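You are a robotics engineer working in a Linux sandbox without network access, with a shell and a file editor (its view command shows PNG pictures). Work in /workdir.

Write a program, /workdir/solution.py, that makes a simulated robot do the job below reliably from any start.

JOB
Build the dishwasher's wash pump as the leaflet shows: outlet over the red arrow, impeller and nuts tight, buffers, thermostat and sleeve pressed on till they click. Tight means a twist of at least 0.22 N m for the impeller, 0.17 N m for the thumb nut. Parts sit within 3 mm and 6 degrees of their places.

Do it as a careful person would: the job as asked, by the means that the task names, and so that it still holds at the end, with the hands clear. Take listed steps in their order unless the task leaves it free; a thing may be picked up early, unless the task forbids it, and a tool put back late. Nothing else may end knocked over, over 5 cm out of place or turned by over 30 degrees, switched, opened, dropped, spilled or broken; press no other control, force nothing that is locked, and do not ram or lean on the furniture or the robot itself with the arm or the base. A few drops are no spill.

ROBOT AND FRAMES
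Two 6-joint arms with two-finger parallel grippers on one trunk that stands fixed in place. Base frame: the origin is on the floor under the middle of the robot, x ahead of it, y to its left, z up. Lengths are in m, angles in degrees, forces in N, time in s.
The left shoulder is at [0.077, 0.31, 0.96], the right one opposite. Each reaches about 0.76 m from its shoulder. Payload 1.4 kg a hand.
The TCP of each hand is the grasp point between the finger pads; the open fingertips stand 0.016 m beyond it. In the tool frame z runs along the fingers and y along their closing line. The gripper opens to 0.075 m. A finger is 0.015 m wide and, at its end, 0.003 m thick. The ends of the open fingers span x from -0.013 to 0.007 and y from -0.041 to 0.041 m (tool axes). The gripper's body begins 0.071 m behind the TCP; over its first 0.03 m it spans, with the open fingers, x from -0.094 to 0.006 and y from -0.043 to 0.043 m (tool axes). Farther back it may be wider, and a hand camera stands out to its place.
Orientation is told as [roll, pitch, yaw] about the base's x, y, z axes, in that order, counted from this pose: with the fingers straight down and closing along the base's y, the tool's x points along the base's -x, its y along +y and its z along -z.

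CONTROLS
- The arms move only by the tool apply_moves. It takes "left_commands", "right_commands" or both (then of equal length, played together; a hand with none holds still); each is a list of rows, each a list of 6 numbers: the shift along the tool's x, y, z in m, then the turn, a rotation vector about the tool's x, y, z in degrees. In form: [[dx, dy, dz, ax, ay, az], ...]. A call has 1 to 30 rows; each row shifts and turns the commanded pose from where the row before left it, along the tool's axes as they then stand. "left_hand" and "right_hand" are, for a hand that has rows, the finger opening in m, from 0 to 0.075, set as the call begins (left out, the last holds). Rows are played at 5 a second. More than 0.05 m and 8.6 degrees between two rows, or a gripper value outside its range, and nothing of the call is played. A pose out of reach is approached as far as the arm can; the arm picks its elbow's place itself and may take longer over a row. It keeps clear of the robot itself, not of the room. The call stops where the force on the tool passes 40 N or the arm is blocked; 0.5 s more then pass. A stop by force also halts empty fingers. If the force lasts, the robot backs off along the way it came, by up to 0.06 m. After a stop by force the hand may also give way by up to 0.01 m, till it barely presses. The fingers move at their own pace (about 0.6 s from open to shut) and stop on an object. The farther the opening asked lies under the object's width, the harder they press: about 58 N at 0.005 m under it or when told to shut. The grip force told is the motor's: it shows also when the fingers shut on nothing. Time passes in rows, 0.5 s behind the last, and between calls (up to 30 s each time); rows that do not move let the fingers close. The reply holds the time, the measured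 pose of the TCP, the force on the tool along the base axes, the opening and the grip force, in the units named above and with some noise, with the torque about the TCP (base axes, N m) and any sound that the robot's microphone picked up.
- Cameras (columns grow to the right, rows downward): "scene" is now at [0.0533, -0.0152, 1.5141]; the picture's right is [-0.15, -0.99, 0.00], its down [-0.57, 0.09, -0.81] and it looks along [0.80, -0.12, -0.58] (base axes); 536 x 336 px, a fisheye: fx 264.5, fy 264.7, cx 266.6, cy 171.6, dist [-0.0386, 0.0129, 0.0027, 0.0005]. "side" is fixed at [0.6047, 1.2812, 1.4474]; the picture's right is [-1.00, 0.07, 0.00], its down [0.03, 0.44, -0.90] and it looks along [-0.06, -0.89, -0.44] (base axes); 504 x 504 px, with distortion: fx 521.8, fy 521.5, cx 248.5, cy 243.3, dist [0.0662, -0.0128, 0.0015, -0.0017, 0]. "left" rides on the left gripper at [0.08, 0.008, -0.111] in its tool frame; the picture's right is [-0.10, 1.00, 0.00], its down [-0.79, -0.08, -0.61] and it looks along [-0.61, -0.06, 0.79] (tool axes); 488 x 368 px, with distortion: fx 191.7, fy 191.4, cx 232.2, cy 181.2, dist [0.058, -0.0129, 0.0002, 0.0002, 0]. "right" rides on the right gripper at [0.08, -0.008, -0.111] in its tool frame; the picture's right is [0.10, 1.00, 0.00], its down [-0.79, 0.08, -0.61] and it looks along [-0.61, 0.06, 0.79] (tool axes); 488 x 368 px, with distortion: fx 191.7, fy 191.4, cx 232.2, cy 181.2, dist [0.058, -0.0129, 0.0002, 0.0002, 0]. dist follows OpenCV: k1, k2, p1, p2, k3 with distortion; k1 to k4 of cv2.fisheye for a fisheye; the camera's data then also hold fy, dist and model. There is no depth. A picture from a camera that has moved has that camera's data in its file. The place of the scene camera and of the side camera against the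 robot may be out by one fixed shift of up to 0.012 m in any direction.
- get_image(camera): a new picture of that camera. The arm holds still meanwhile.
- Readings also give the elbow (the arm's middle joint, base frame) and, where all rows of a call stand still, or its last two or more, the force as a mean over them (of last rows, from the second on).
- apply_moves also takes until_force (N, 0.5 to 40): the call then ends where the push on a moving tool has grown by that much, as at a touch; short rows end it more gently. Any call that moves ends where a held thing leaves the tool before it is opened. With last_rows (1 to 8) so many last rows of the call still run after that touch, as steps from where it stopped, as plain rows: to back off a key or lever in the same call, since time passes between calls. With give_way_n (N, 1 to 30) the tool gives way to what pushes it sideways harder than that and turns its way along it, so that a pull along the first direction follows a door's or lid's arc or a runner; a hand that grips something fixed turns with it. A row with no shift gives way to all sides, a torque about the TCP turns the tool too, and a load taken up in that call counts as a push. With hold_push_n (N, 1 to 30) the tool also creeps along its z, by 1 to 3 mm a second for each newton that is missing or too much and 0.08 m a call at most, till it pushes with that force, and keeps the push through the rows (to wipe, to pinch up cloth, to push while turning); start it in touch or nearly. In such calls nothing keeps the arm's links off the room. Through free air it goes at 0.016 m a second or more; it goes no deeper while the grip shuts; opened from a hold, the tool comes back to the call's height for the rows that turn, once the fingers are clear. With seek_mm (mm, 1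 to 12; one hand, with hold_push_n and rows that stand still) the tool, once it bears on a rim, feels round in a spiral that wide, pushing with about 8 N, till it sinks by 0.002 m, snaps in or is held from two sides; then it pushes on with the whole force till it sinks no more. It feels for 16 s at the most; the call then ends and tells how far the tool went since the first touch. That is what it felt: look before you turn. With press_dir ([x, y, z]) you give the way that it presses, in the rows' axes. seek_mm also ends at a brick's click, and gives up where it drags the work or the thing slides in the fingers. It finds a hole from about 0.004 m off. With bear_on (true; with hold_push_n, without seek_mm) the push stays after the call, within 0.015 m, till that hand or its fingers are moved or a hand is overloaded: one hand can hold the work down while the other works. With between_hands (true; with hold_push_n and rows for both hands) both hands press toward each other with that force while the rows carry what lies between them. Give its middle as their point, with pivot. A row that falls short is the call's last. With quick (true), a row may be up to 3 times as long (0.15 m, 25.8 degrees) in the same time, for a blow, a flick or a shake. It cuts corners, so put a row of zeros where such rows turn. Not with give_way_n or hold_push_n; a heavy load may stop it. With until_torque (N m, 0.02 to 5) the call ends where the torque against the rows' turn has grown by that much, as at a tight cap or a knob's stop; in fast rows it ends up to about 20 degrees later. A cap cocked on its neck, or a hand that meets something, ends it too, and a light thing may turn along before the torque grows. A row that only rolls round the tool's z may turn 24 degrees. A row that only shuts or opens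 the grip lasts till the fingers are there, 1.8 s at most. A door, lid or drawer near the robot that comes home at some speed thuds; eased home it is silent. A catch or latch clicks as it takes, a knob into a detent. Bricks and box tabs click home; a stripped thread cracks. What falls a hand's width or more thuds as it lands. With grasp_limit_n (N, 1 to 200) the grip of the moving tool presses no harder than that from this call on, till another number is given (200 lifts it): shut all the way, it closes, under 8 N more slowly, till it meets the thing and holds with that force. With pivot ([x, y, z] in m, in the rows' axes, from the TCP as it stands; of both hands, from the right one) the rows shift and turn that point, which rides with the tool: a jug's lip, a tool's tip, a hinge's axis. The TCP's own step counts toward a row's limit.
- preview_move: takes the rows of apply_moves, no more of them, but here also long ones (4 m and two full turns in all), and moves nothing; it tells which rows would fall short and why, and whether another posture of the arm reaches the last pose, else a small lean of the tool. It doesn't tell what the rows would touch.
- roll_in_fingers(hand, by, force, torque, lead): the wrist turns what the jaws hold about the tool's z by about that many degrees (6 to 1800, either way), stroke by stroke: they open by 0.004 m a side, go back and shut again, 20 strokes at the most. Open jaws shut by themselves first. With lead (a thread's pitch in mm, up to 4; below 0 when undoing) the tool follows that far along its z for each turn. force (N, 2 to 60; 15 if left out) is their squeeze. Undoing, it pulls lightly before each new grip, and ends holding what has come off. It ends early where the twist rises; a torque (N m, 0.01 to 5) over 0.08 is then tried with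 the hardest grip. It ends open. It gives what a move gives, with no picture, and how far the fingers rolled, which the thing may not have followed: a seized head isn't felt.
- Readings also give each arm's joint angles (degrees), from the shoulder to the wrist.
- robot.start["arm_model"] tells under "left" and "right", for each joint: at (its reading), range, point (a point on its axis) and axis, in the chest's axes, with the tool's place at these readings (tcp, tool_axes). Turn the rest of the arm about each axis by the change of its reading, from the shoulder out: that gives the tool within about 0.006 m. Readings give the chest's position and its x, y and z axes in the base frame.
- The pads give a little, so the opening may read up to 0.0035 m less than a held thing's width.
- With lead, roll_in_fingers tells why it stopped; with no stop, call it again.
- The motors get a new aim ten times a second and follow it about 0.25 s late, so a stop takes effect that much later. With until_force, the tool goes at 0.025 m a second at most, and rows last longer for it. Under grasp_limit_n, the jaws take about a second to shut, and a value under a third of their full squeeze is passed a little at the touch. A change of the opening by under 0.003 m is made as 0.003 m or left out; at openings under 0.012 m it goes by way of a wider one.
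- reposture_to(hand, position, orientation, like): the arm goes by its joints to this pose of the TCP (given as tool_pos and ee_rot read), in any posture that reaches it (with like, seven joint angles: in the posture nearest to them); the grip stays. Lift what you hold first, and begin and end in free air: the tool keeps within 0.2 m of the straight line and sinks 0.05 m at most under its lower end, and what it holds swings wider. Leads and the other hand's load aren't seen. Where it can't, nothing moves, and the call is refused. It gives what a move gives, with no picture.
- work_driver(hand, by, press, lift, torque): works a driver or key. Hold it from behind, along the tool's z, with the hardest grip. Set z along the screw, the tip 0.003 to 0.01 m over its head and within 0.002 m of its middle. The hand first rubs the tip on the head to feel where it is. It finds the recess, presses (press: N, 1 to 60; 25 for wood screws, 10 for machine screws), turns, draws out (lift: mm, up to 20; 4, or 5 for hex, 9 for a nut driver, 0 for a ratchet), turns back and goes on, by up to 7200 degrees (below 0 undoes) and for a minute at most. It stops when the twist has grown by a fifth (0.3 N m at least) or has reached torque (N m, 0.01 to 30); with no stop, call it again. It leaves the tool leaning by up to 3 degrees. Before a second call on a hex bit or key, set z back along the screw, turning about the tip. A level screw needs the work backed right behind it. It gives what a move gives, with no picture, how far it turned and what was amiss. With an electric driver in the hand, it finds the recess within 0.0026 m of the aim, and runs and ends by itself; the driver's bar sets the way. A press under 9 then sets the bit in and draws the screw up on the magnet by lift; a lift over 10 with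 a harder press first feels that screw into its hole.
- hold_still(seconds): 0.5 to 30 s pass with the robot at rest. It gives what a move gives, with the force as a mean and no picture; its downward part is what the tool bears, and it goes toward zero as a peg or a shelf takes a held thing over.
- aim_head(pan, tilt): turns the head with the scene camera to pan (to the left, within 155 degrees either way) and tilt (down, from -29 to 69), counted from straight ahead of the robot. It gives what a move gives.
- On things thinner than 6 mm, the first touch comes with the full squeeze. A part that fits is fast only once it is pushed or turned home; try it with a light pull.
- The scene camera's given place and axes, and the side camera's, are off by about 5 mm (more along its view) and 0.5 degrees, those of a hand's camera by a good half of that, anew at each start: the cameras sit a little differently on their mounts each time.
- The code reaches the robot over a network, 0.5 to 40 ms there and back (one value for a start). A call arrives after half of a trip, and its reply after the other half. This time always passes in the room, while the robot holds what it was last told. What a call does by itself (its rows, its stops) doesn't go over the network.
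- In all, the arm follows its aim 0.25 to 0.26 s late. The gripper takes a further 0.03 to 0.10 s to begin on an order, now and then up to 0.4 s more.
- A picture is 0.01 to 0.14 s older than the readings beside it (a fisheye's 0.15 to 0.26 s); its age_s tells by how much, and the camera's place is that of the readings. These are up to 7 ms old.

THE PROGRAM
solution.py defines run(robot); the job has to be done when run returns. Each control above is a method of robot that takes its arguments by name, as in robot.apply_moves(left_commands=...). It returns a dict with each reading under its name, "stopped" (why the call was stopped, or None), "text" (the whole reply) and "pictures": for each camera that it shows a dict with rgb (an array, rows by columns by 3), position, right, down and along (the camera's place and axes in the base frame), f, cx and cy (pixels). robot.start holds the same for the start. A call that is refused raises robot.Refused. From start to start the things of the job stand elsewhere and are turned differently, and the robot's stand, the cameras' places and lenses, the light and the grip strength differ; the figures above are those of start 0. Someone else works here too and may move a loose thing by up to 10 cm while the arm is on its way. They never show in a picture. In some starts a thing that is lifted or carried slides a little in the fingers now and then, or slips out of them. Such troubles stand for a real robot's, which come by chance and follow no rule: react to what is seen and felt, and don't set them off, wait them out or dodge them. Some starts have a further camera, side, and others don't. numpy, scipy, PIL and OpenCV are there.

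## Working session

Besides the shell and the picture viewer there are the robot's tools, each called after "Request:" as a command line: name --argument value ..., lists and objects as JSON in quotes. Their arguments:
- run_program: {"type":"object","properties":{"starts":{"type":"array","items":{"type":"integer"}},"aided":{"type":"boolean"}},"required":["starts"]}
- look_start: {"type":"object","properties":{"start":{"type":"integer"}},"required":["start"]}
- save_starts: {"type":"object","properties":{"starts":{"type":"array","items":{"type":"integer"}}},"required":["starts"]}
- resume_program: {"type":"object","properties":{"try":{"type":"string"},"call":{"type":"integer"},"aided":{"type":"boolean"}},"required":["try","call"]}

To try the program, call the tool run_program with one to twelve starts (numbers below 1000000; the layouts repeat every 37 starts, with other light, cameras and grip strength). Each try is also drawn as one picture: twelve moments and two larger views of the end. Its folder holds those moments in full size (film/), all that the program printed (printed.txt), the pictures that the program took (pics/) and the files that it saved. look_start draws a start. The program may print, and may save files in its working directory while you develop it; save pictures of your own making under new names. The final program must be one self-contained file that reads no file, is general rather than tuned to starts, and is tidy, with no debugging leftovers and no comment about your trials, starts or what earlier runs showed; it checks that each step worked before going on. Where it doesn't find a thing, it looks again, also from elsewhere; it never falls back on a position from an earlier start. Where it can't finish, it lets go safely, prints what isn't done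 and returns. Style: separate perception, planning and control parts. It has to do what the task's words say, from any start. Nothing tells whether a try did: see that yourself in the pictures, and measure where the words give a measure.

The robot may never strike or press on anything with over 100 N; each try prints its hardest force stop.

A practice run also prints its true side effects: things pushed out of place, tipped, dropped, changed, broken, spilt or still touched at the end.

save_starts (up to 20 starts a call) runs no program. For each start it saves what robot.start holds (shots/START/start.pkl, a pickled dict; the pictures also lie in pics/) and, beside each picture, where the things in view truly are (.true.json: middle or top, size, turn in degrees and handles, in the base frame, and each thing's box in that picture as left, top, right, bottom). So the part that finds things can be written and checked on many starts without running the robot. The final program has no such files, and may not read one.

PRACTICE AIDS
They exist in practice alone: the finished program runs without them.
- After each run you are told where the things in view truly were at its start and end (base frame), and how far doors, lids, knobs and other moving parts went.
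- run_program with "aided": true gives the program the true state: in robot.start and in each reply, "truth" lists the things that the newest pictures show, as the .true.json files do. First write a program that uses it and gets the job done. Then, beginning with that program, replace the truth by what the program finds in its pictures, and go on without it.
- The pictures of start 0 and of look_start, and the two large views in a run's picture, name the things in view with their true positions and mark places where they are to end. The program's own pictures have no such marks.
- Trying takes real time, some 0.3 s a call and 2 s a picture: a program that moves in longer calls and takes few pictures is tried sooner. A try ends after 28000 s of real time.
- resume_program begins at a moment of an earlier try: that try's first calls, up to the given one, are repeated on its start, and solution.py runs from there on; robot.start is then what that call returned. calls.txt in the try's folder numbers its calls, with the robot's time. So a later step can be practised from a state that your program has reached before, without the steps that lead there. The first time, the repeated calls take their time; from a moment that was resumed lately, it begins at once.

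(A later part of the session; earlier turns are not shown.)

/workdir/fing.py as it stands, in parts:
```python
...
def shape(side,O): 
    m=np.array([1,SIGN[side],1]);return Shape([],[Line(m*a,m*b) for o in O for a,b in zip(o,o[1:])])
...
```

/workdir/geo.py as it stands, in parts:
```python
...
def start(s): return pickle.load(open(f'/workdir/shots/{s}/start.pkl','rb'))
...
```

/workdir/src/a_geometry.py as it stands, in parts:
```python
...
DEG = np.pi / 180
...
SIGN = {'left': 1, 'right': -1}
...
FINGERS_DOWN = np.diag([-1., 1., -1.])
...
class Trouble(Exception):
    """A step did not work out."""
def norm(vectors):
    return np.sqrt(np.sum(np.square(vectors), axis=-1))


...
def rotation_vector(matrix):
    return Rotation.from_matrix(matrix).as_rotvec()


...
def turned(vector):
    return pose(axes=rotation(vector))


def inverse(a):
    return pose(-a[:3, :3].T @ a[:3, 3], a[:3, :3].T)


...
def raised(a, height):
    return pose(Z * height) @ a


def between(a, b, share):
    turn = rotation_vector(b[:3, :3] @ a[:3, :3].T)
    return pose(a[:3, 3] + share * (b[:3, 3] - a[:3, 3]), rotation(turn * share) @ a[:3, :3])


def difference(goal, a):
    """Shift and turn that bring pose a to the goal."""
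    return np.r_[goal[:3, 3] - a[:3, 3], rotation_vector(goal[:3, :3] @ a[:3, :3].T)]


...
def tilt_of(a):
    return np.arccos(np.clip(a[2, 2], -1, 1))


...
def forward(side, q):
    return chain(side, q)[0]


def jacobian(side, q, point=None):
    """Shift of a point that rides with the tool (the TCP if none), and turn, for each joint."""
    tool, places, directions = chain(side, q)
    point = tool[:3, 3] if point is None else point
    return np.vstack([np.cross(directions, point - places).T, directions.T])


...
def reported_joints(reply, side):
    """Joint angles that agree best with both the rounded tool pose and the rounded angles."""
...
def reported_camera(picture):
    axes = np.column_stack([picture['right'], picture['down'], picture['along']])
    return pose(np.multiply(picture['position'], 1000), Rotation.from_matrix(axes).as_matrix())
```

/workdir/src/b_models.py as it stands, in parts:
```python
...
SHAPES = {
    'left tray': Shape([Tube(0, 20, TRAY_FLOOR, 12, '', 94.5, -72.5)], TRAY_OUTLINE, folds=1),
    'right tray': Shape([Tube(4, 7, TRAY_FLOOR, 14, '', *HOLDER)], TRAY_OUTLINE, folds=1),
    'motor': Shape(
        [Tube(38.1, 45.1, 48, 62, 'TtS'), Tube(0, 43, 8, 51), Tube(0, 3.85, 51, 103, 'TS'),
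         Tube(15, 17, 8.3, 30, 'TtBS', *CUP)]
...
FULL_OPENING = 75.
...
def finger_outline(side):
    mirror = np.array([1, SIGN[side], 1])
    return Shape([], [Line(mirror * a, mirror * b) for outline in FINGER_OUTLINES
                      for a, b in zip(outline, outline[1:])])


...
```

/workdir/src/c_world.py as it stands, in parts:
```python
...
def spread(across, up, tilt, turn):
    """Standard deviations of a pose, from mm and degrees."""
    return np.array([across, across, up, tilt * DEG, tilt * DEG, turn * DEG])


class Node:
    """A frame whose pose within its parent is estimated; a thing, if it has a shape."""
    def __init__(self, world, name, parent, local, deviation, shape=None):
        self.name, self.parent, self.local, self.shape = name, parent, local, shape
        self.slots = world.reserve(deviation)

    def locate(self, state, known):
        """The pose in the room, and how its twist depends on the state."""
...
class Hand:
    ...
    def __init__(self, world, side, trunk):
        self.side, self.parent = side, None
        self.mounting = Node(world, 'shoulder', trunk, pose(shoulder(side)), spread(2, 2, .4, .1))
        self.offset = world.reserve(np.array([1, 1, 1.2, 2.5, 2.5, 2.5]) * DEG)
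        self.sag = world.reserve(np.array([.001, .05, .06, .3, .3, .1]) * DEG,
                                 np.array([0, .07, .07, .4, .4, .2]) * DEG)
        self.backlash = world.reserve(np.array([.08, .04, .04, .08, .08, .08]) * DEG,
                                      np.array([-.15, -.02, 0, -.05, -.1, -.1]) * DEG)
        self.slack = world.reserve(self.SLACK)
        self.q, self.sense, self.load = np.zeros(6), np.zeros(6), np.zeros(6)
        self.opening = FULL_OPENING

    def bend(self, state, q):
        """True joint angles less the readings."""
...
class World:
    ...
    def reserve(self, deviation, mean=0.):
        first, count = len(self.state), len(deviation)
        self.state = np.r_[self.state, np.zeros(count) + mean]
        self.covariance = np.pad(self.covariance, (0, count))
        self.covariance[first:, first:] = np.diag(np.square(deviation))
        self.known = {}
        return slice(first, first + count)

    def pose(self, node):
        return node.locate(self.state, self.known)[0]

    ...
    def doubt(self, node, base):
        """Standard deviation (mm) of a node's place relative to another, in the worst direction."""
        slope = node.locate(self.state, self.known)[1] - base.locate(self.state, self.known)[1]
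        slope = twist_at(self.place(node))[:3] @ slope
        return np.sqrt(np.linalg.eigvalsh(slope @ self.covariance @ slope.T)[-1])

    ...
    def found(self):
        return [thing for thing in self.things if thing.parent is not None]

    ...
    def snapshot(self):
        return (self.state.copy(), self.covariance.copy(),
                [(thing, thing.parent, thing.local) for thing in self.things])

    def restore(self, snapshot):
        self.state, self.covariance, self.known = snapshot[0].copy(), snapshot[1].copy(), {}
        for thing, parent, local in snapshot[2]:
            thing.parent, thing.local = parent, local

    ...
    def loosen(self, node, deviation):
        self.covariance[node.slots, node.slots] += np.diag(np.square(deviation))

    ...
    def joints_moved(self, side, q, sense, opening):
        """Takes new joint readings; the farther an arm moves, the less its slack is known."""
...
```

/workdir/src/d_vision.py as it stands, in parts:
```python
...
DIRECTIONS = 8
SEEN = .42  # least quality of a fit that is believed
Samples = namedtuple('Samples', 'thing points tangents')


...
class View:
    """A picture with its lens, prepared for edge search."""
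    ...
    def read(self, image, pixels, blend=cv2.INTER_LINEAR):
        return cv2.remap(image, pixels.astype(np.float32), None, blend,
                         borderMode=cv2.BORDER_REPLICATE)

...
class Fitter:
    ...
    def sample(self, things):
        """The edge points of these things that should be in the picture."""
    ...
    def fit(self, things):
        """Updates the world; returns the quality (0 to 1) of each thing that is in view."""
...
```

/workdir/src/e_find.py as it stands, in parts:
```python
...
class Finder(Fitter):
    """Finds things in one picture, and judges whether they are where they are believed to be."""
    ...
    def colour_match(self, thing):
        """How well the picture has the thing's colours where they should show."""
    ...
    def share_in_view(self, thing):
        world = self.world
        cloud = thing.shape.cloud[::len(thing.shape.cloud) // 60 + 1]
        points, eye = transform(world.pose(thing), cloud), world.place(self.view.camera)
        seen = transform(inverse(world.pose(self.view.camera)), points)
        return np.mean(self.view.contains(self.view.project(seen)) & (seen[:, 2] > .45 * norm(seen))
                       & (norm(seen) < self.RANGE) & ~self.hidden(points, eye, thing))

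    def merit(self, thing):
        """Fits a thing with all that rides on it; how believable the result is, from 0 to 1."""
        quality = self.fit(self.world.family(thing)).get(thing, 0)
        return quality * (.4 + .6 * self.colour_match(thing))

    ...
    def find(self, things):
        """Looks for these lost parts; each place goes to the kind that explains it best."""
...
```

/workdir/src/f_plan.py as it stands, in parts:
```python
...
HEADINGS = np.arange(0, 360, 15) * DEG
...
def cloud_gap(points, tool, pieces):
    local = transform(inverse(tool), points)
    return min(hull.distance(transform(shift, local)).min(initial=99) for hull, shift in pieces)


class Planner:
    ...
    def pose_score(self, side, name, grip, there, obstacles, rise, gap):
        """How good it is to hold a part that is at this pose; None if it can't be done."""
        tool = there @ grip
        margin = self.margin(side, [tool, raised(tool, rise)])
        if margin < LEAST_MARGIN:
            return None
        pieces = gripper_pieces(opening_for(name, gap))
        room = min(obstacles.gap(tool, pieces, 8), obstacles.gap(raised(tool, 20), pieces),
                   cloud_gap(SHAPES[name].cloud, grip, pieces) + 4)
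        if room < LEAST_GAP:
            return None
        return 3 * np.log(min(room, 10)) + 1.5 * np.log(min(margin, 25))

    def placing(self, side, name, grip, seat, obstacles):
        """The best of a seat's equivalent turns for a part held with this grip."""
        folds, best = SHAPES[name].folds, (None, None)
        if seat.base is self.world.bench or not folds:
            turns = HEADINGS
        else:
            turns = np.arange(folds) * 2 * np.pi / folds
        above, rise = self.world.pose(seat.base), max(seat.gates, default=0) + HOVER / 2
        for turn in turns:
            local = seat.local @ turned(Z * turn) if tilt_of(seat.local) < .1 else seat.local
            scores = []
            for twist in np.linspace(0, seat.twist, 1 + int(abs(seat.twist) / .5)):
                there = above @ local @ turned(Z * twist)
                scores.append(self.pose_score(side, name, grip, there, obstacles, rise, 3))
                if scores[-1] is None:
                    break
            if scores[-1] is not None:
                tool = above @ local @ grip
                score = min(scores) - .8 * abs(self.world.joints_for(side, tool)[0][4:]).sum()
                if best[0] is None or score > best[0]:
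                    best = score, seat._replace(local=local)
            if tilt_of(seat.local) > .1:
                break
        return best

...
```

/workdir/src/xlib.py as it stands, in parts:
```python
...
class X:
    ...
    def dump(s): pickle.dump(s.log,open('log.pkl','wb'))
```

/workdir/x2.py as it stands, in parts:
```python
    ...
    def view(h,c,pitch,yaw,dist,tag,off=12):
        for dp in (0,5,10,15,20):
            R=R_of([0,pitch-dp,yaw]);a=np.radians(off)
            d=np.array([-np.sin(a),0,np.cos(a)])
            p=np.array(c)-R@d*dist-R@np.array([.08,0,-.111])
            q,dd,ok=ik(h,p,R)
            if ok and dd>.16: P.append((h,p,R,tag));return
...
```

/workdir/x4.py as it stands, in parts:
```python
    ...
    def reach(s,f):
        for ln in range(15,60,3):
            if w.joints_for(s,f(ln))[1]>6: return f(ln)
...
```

View /workdir/v/a.png

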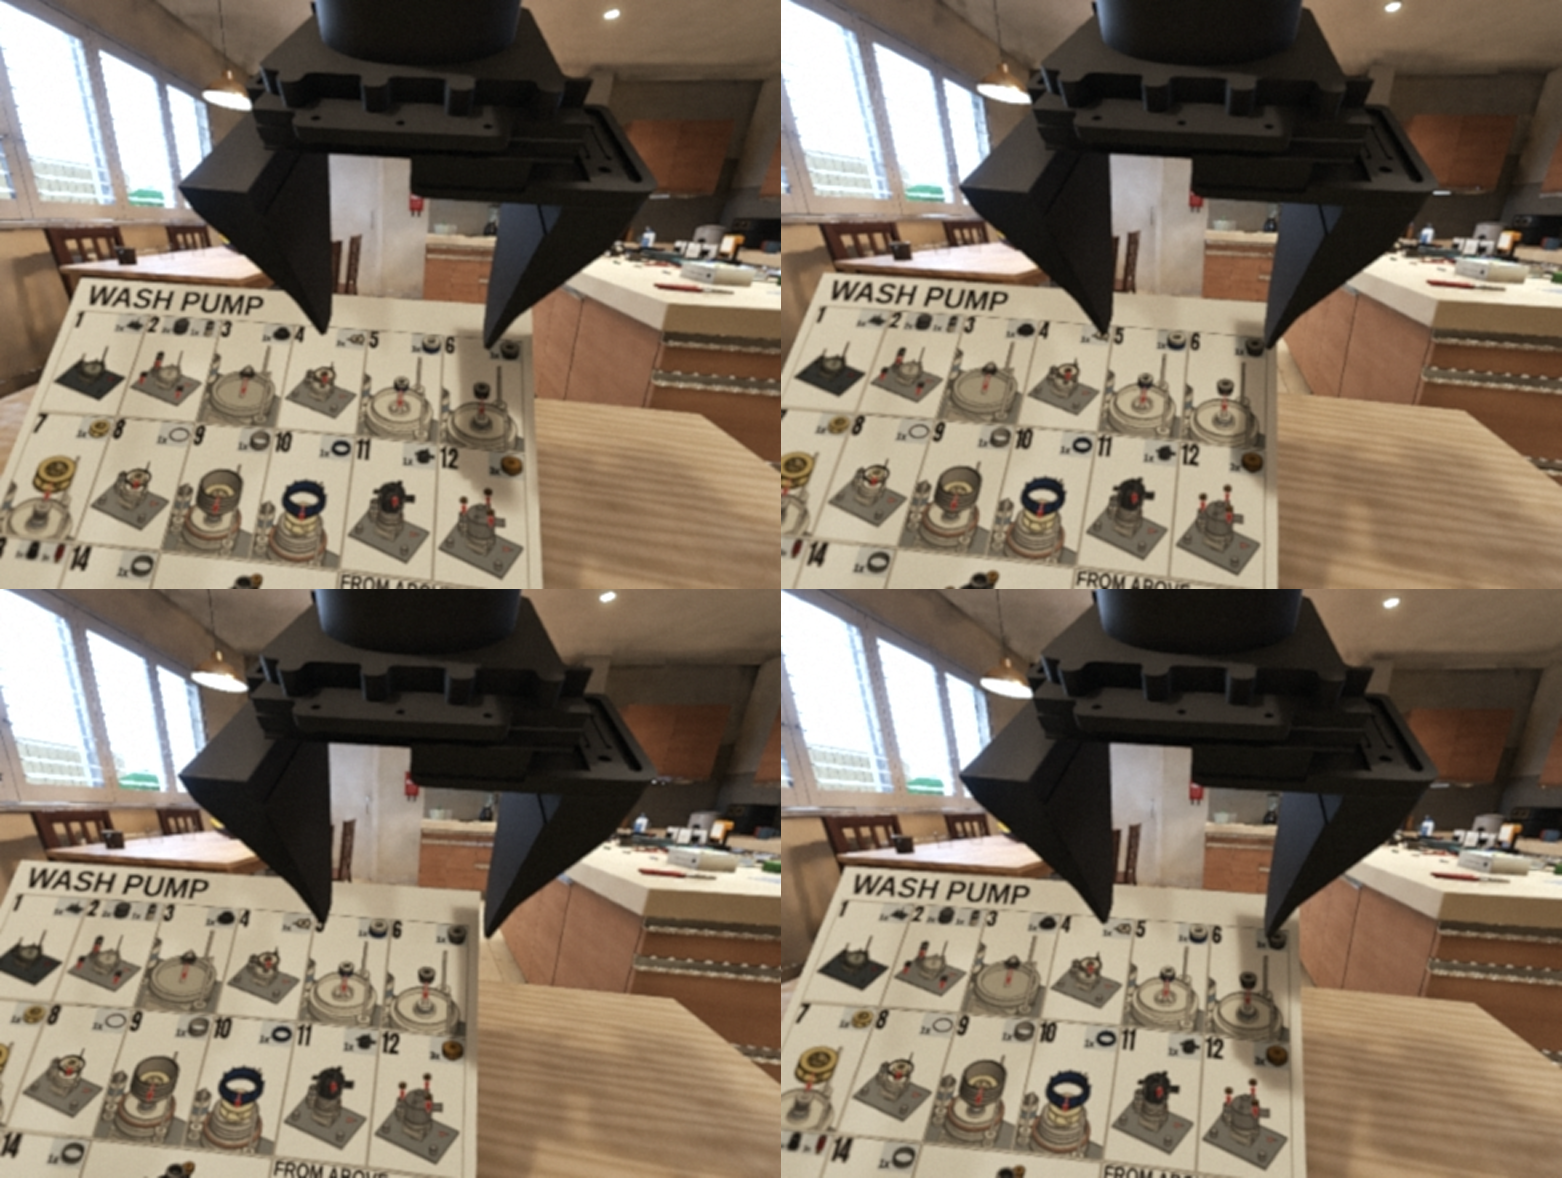

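```bash
cd /workdir; export OMP_NUM_THREADS=1 OPENBLAS_NUM_THREADS=1
python - <<'E'
p='src/e_find.py';s=open(p).read().rstrip('\n')+'''

    def refit(self, thing, merit):
        """Lets a thing that may have been nudged or have slipped settle anew, if that fits better."""
        world, before = self.world, self.world.snapshot()
        if thing is world.motor or thing.parent is world.bench:
            world.loosen(thing, spread(7, .2, .1, 3 if thing.shape.radius > 40 else 12))
        else:
            world.loosen(thing, spread(3, 3, 5, 5))
        better = self.merit(thing)
        if better > max(merit + .08, SEEN):
            note('refit', thing.name, merit, better)
            return better
        world.restore(before)
        return merit

    def update(self, wanted=()):
        """Fits all things in view and looks for the parts that are not where they were.
        Returns the merit of each thing that shows well enough to be judged."""
        world, camera = self.world, self.view.camera
        hand = camera.parent
        if isinstance(hand, Hand) and hand.opening > FULL_OPENING - .5:
            self.fit([hand.fingers])
        shown = [sample.thing for sample in self.sample(world.found())]
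        doubts = {thing: world.doubt(thing, camera) for thing in shown}
        resting = [thing for thing in shown if not isinstance(thing.parent, Hand)]
        surest = min((doubts[thing] for thing in resting), default=0)
        anchors = [thing for thing in resting if doubts[thing] < 1.5 * surest + .7]
        quality = self.fit(anchors)
        for thing in sorted(set(shown) - set(anchors), key=doubts.get):
            quality.update(self.fit([thing]))
        merits = {}
        for thing in quality:
            if self.share_in_view(thing) > (.3 if thing in wanted else .7):
                merits[thing] = quality[thing] * (.4 + .6 * self.colour_match(thing))
                if thing in wanted or merits[thing] < SEEN and thing.parent is world.bench:
                    merits[thing] = self.refit(thing, merits[thing])
        for thing in world.parts:
            if thing.parent is world.bench and thing in merits:
                thing.misses = thing.misses + 1 if merits[thing] < GONE else 0
                if thing.misses > (thing not in wanted):
                    note('lost', thing.name, merits[thing])
                    thing.parent, thing.misses = None, 0
                    self.find([thing])
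        return merits


'''
open(p,'w').write(s)
p='src/d_vision.py';s=open(p).read()
s=s.replace("SEEN = .42  # least quality of a fit that is believed\n","SEEN = .42  # least quality of a fit that is believed\nGONE = .27  # merit under which a thing that should show is taken to be elsewhere\n")
open(p,'w').write(s)
p='src/c_world.py';s=open(p).read()
s=s.replace("        self.slots = world.reserve(deviation)\n","        self.slots = world.reserve(deviation)\n        self.misses = 0  # pictures in a row that should have shown the thing and did not\n")
s=s.replace("        self.opening = FULL_OPENING\n","        self.opening = FULL_OPENING\n        self.fingers = Node(world, 'fingers', self, pose(), np.zeros(6), finger_outline(side))\n")
s=s.replace('''        for thing, parent, local in snapshot[2]:''','''        for thing, parent, local in snapshot[2]:''')
open(p,'w').write(s)
p='src/f_plan.py';s=open(p).read()
s=s.replace("room = min(obstacles.gap(tool, pieces, 8), obstacles.gap(raised(tool, 20), pieces),\n                   cloud_gap(SHAPES[name].cloud, grip, pieces) + 4)","room = min(obstacles.gap(raised(tool, 2.5), pieces, 8), obstacles.gap(raised(tool, 20), pieces),\n                   cloud_gap(SHAPES[name].cloud, grip, pieces) + 4 * (name != 'motor'))")
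s=s.replace('''        if seat.base is self.world.bench or not folds:
            turns = HEADINGS
        else:
            turns = np.arange(folds) * 2 * np.pi / folds
''','''        if tilt_of(seat.local) > .1 or name == 'motor':
            turns = [0]
        elif folds and seat.base is not self.world.bench:
            turns = np.arange(folds) * 2 * np.pi / folds
        else:
            turns = HEADINGS
''')
s=s.replace("local = seat.local @ turned(Z * turn) if tilt_of(seat.local) < .1 else seat.local","local = seat.local @ turned(Z * turn)")
s=s.replace('''            if tilt_of(seat.local) > .1:
                break
''','')
open(p,'w').write(s)
E
cat > src/g_control.py <<'E'
# =============================================================================================
# Control: joint moves that make up for friction and softness
# =============================================================================================

ROWS_PER_CALL = 30
FRICTION = np.array([.3, .8, .7, .5, .4, .4]) * DEG  # how far each joint trails its aim
STIFFNESS = np.array([1.25, 1.25, 1.25, .29, .29, .29]) / DEG  # N m per radian


class Arm:
    """One arm's readings and aims, as joint angles."""

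    def __init__(self, side, reply):
        self.side = side
        self.q = self.aim = reported_joints(reply, side)
        self.trail = {-1: -FRICTION.copy(), 1: FRICTION.copy()}
        self.sense = np.zeros(6)

    def expected_trail(self, sense):
        return np.where(sense > 0, self.trail[1], self.trail[-1])

    def aims_along(self, path):
        """Aims under which the joints follow a path; also which way each joint moved last."""
        aim, last, sense, aims = self.aim, self.q, np.zeros(6), []
        for q in path:
            moving = abs(q - last) > .03 * DEG
            sense = np.where(moving, np.sign(q - last), sense)
            last = np.where(moving, q, last)
            aim = np.where(sense != 0, last + self.expected_trail(sense), aim)
            aims.append(aim)
        return aims, sense

    def learn_trail(self, sense):
        """After a move through free air, how far the joints trail shows their friction."""
        surprise = np.clip(self.aim - self.q - self.expected_trail(sense), -.4 * DEG, .4 * DEG)
        for way, trail in self.trail.items():
            trail += surprise * np.where(sense == way, .7, .15) * (sense != 0)

    def lead_for(self, force, point):
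        """How far the aims must lie ahead for the tool to push with a force at a point."""
        return jacobian(self.side, self.q, point)[:3].T @ force / 1000 / STIFFNESS

    def rows_to(self, aims):
        """Rows of apply_moves that lead through the aims."""
        rows, last = [], forward(self.side, self.aim)
        for aim in aims:
            goal = forward(self.side, aim)
            gap = difference(goal, last)
            count = int(max(norm(gap[:3]) / 49.5, norm(gap[3:]) / (8.55 * DEG))) + 1
            for step in [between(last, goal, (k + 1) / count) for k in range(count)]:
                change = inverse(last) @ step
                rows.append(np.r_[change[:3, 3] / 1000, rotation_vector(change[:3, :3]) / DEG])
                last = step
            self.aim = aim
        return [row.tolist() for row in rows]


class Rig:
    """The robot's controls; every reply is passed on to the world's estimate."""

    def __init__(self, robot, world):
        self.robot, self.world = robot, world
        self.arms = {side: Arm(side, robot.start) for side in SIGN}
        self.reply, self.clicks = robot.start, 0
        self.take(robot.start)

    def take(self, reply):
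        self.reply = reply
        self.clicks += 'click' in reply.get('text', '')
        for side, arm in self.arms.items():
            q = reported_joints(reply, side)
            arm.sense = np.where(abs(q - arm.q) > .15 * DEG, np.sign(q - arm.q), arm.sense)
            arm.q = q
            self.world.joints_moved(side, q, arm.sense, reply[side + '_grip_width'] * 1000)
        return reply

    def play(self, aims, **options):
        """Plays aims for one arm or both."""
        rows = {side: self.arms[side].rows_to(aims[side]) for side in aims}
        length = max(map(len, rows.values()))
        for first in range(0, length, ROWS_PER_CALL):
            commands = {side + '_commands': (own + [[0.] * 6] * (length - len(own)))
                        [first:first + ROWS_PER_CALL] for side, own in rows.items()}
            reply = self.take(self.robot.apply_moves(**commands, **options))
            if reply['stopped'] or any('out of reach' in key for key in reply):
                note('cut', reply['stopped'], [(k, v) for k, v in reply.items() if 'reach' in k])
                for side in aims:
                    self.settle_aim(side)
                raise Trouble('a move was cut short: %s' % (reply['stopped'] or 'out of reach'))

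    def glide(self, paths, free=True, opening=None):
        """Moves along joint paths; `free` says that nothing can be in the way."""
        plans = {side: self.arms[side].aims_along(path) for side, path in paths.items()}
        options = {} if opening is None else {side + '_hand': opening / 1000 for side in paths}
        self.play({side: aims for side, (aims, _) in plans.items()}, **options)
        for side, (_, sense) in plans.items() if free else ():
            self.arms[side].learn_trail(sense)

    def settle_aim(self, side):
        """Makes the robot's own aim equal to the one kept here."""
        arm = self.arms[side]
        tool = forward(side, arm.q)
        angles = Rotation.from_matrix(tool[:3, :3] @ FINGERS_DOWN).as_euler('xyz', degrees=True)
        arm.aim = arm.q
        try:
            self.take(self.robot.reposture_to(hand=side, position=(tool[:3, 3] / 1000).tolist(),
                                              orientation=angles.tolist()))
        except self.robot.Refused:
            pass

    def grip(self, side, opening, squeeze=None):
        """Sets the fingers' opening and returns the one that they reach."""
        options = {side + '_hand': opening / 1000}
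        if squeeze:
            options['grasp_limit_n'] = squeeze
        self.play({side: [self.arms[side].aim] * 2}, **options)
        return self.world.hands[side].opening

    def force(self, side):
        """The push on the tool, as a mean if the last rows stood still."""
        return np.array(self.reply.get(side + '_mean force', self.reply[side + '_ft_force']))

    def picture(self, name):
        picture = self.robot.get_image(camera=name)['pictures'][name]
        camera = self.world.cameras[name]
        if name == 'scene':
            camera.local, self.world.known = reported_camera(picture), {}
        return View(picture, camera)


E
cat > src/dev.py <<'E'
import pickle,time,os,traceback
np.set_printoptions(precision=2,suppress=True,linewidth=220)
DEV={'robot':None,'notes':None}
class Rec:
    def __init__(s,robot):
        s.robot=robot;s.start=robot.start;s.Refused=robot.Refused;s.f=open('log.pkl','wb');s.n=0;s.t=time.time();s.clock=robot.start.get('clock',0)
        pickle.dump(('start',{},robot.start),s.f);DEV.update(robot=s,notes=open('notes.txt','w'),looks=open('looks.pkl','wb'))
    def __getattr__(s,name):
        def call(**kw):
            r=getattr(s.robot,name)(**kw);s.n+=1;pickle.dump((name,kw,r),s.f);s.f.flush();s.clock=r.get('clock',s.clock)
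            for k,v in r.items():
                if 'sound' in k or 'heard' in k or 'micro' in k or 'leaves' in k or 'slip' in k: note('SOUND',k,v)
            return r
        return call
def fmt(x):
    if isinstance(x,(float,np.floating)): return f'{x:.2f}'
    if isinstance(x,dict): return '{'+' '.join(f'{getattr(k,"name",k)}:{fmt(v)}' for k,v in x.items())+'}'
    return str(x)
def note(*a):
    if DEV['notes']: DEV['notes'].write(f"{DEV['robot'].n:4d} {DEV['robot'].clock:6.1f} "+' '.join(map(fmt,a))+'\n');DEV['notes'].flush()
def all_nodes(w): return [w.bench,*w.hands.values(),*w.cameras.values(),*w.things,w.floor]
def dump_world(w,kind=np.float64):
    N=all_nodes(w);ix=lambda n:None if n is None else N.index(n)
    return dict(state=w.state.copy(),cov=w.covariance.astype(kind),nodes=[(ix(n.parent),n.local,n.misses) if isinstance(n,Node) else (n.q,n.sense,n.opening) for n in N[:-1]])
def load_world(w,d):
    N=all_nodes(w);w.state=d['state'].copy();w.covariance=d['cov'].astype(float);w.known={}
    for n,x in zip(N,d['nodes']):
        if isinstance(n,Node): n.parent,n.local,n.misses=None if x[0] is None else N[x[0]],x[1],x[2]
        else: n.q,n.sense,n.opening=x
_update=Finder.update
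def _logged(self,wanted=()):
    if not DEV['notes']: return _update(self,wanted)
    w=self.world;a=dump_world(w,np.float32);m=_update(self,wanted);b=dump_world(w);b['cov']=None
    pickle.dump((DEV['robot'].n,self.view.camera.name,[w.things.index(t) for t in wanted],a,b),DEV['looks']);DEV['looks'].flush()
    note('look',self.view.camera.name,{t:m.get(t,-1.) for t in wanted});return m
Finder.update=_logged
E
python -c "from lib import *"
```

```text
(no output)
```

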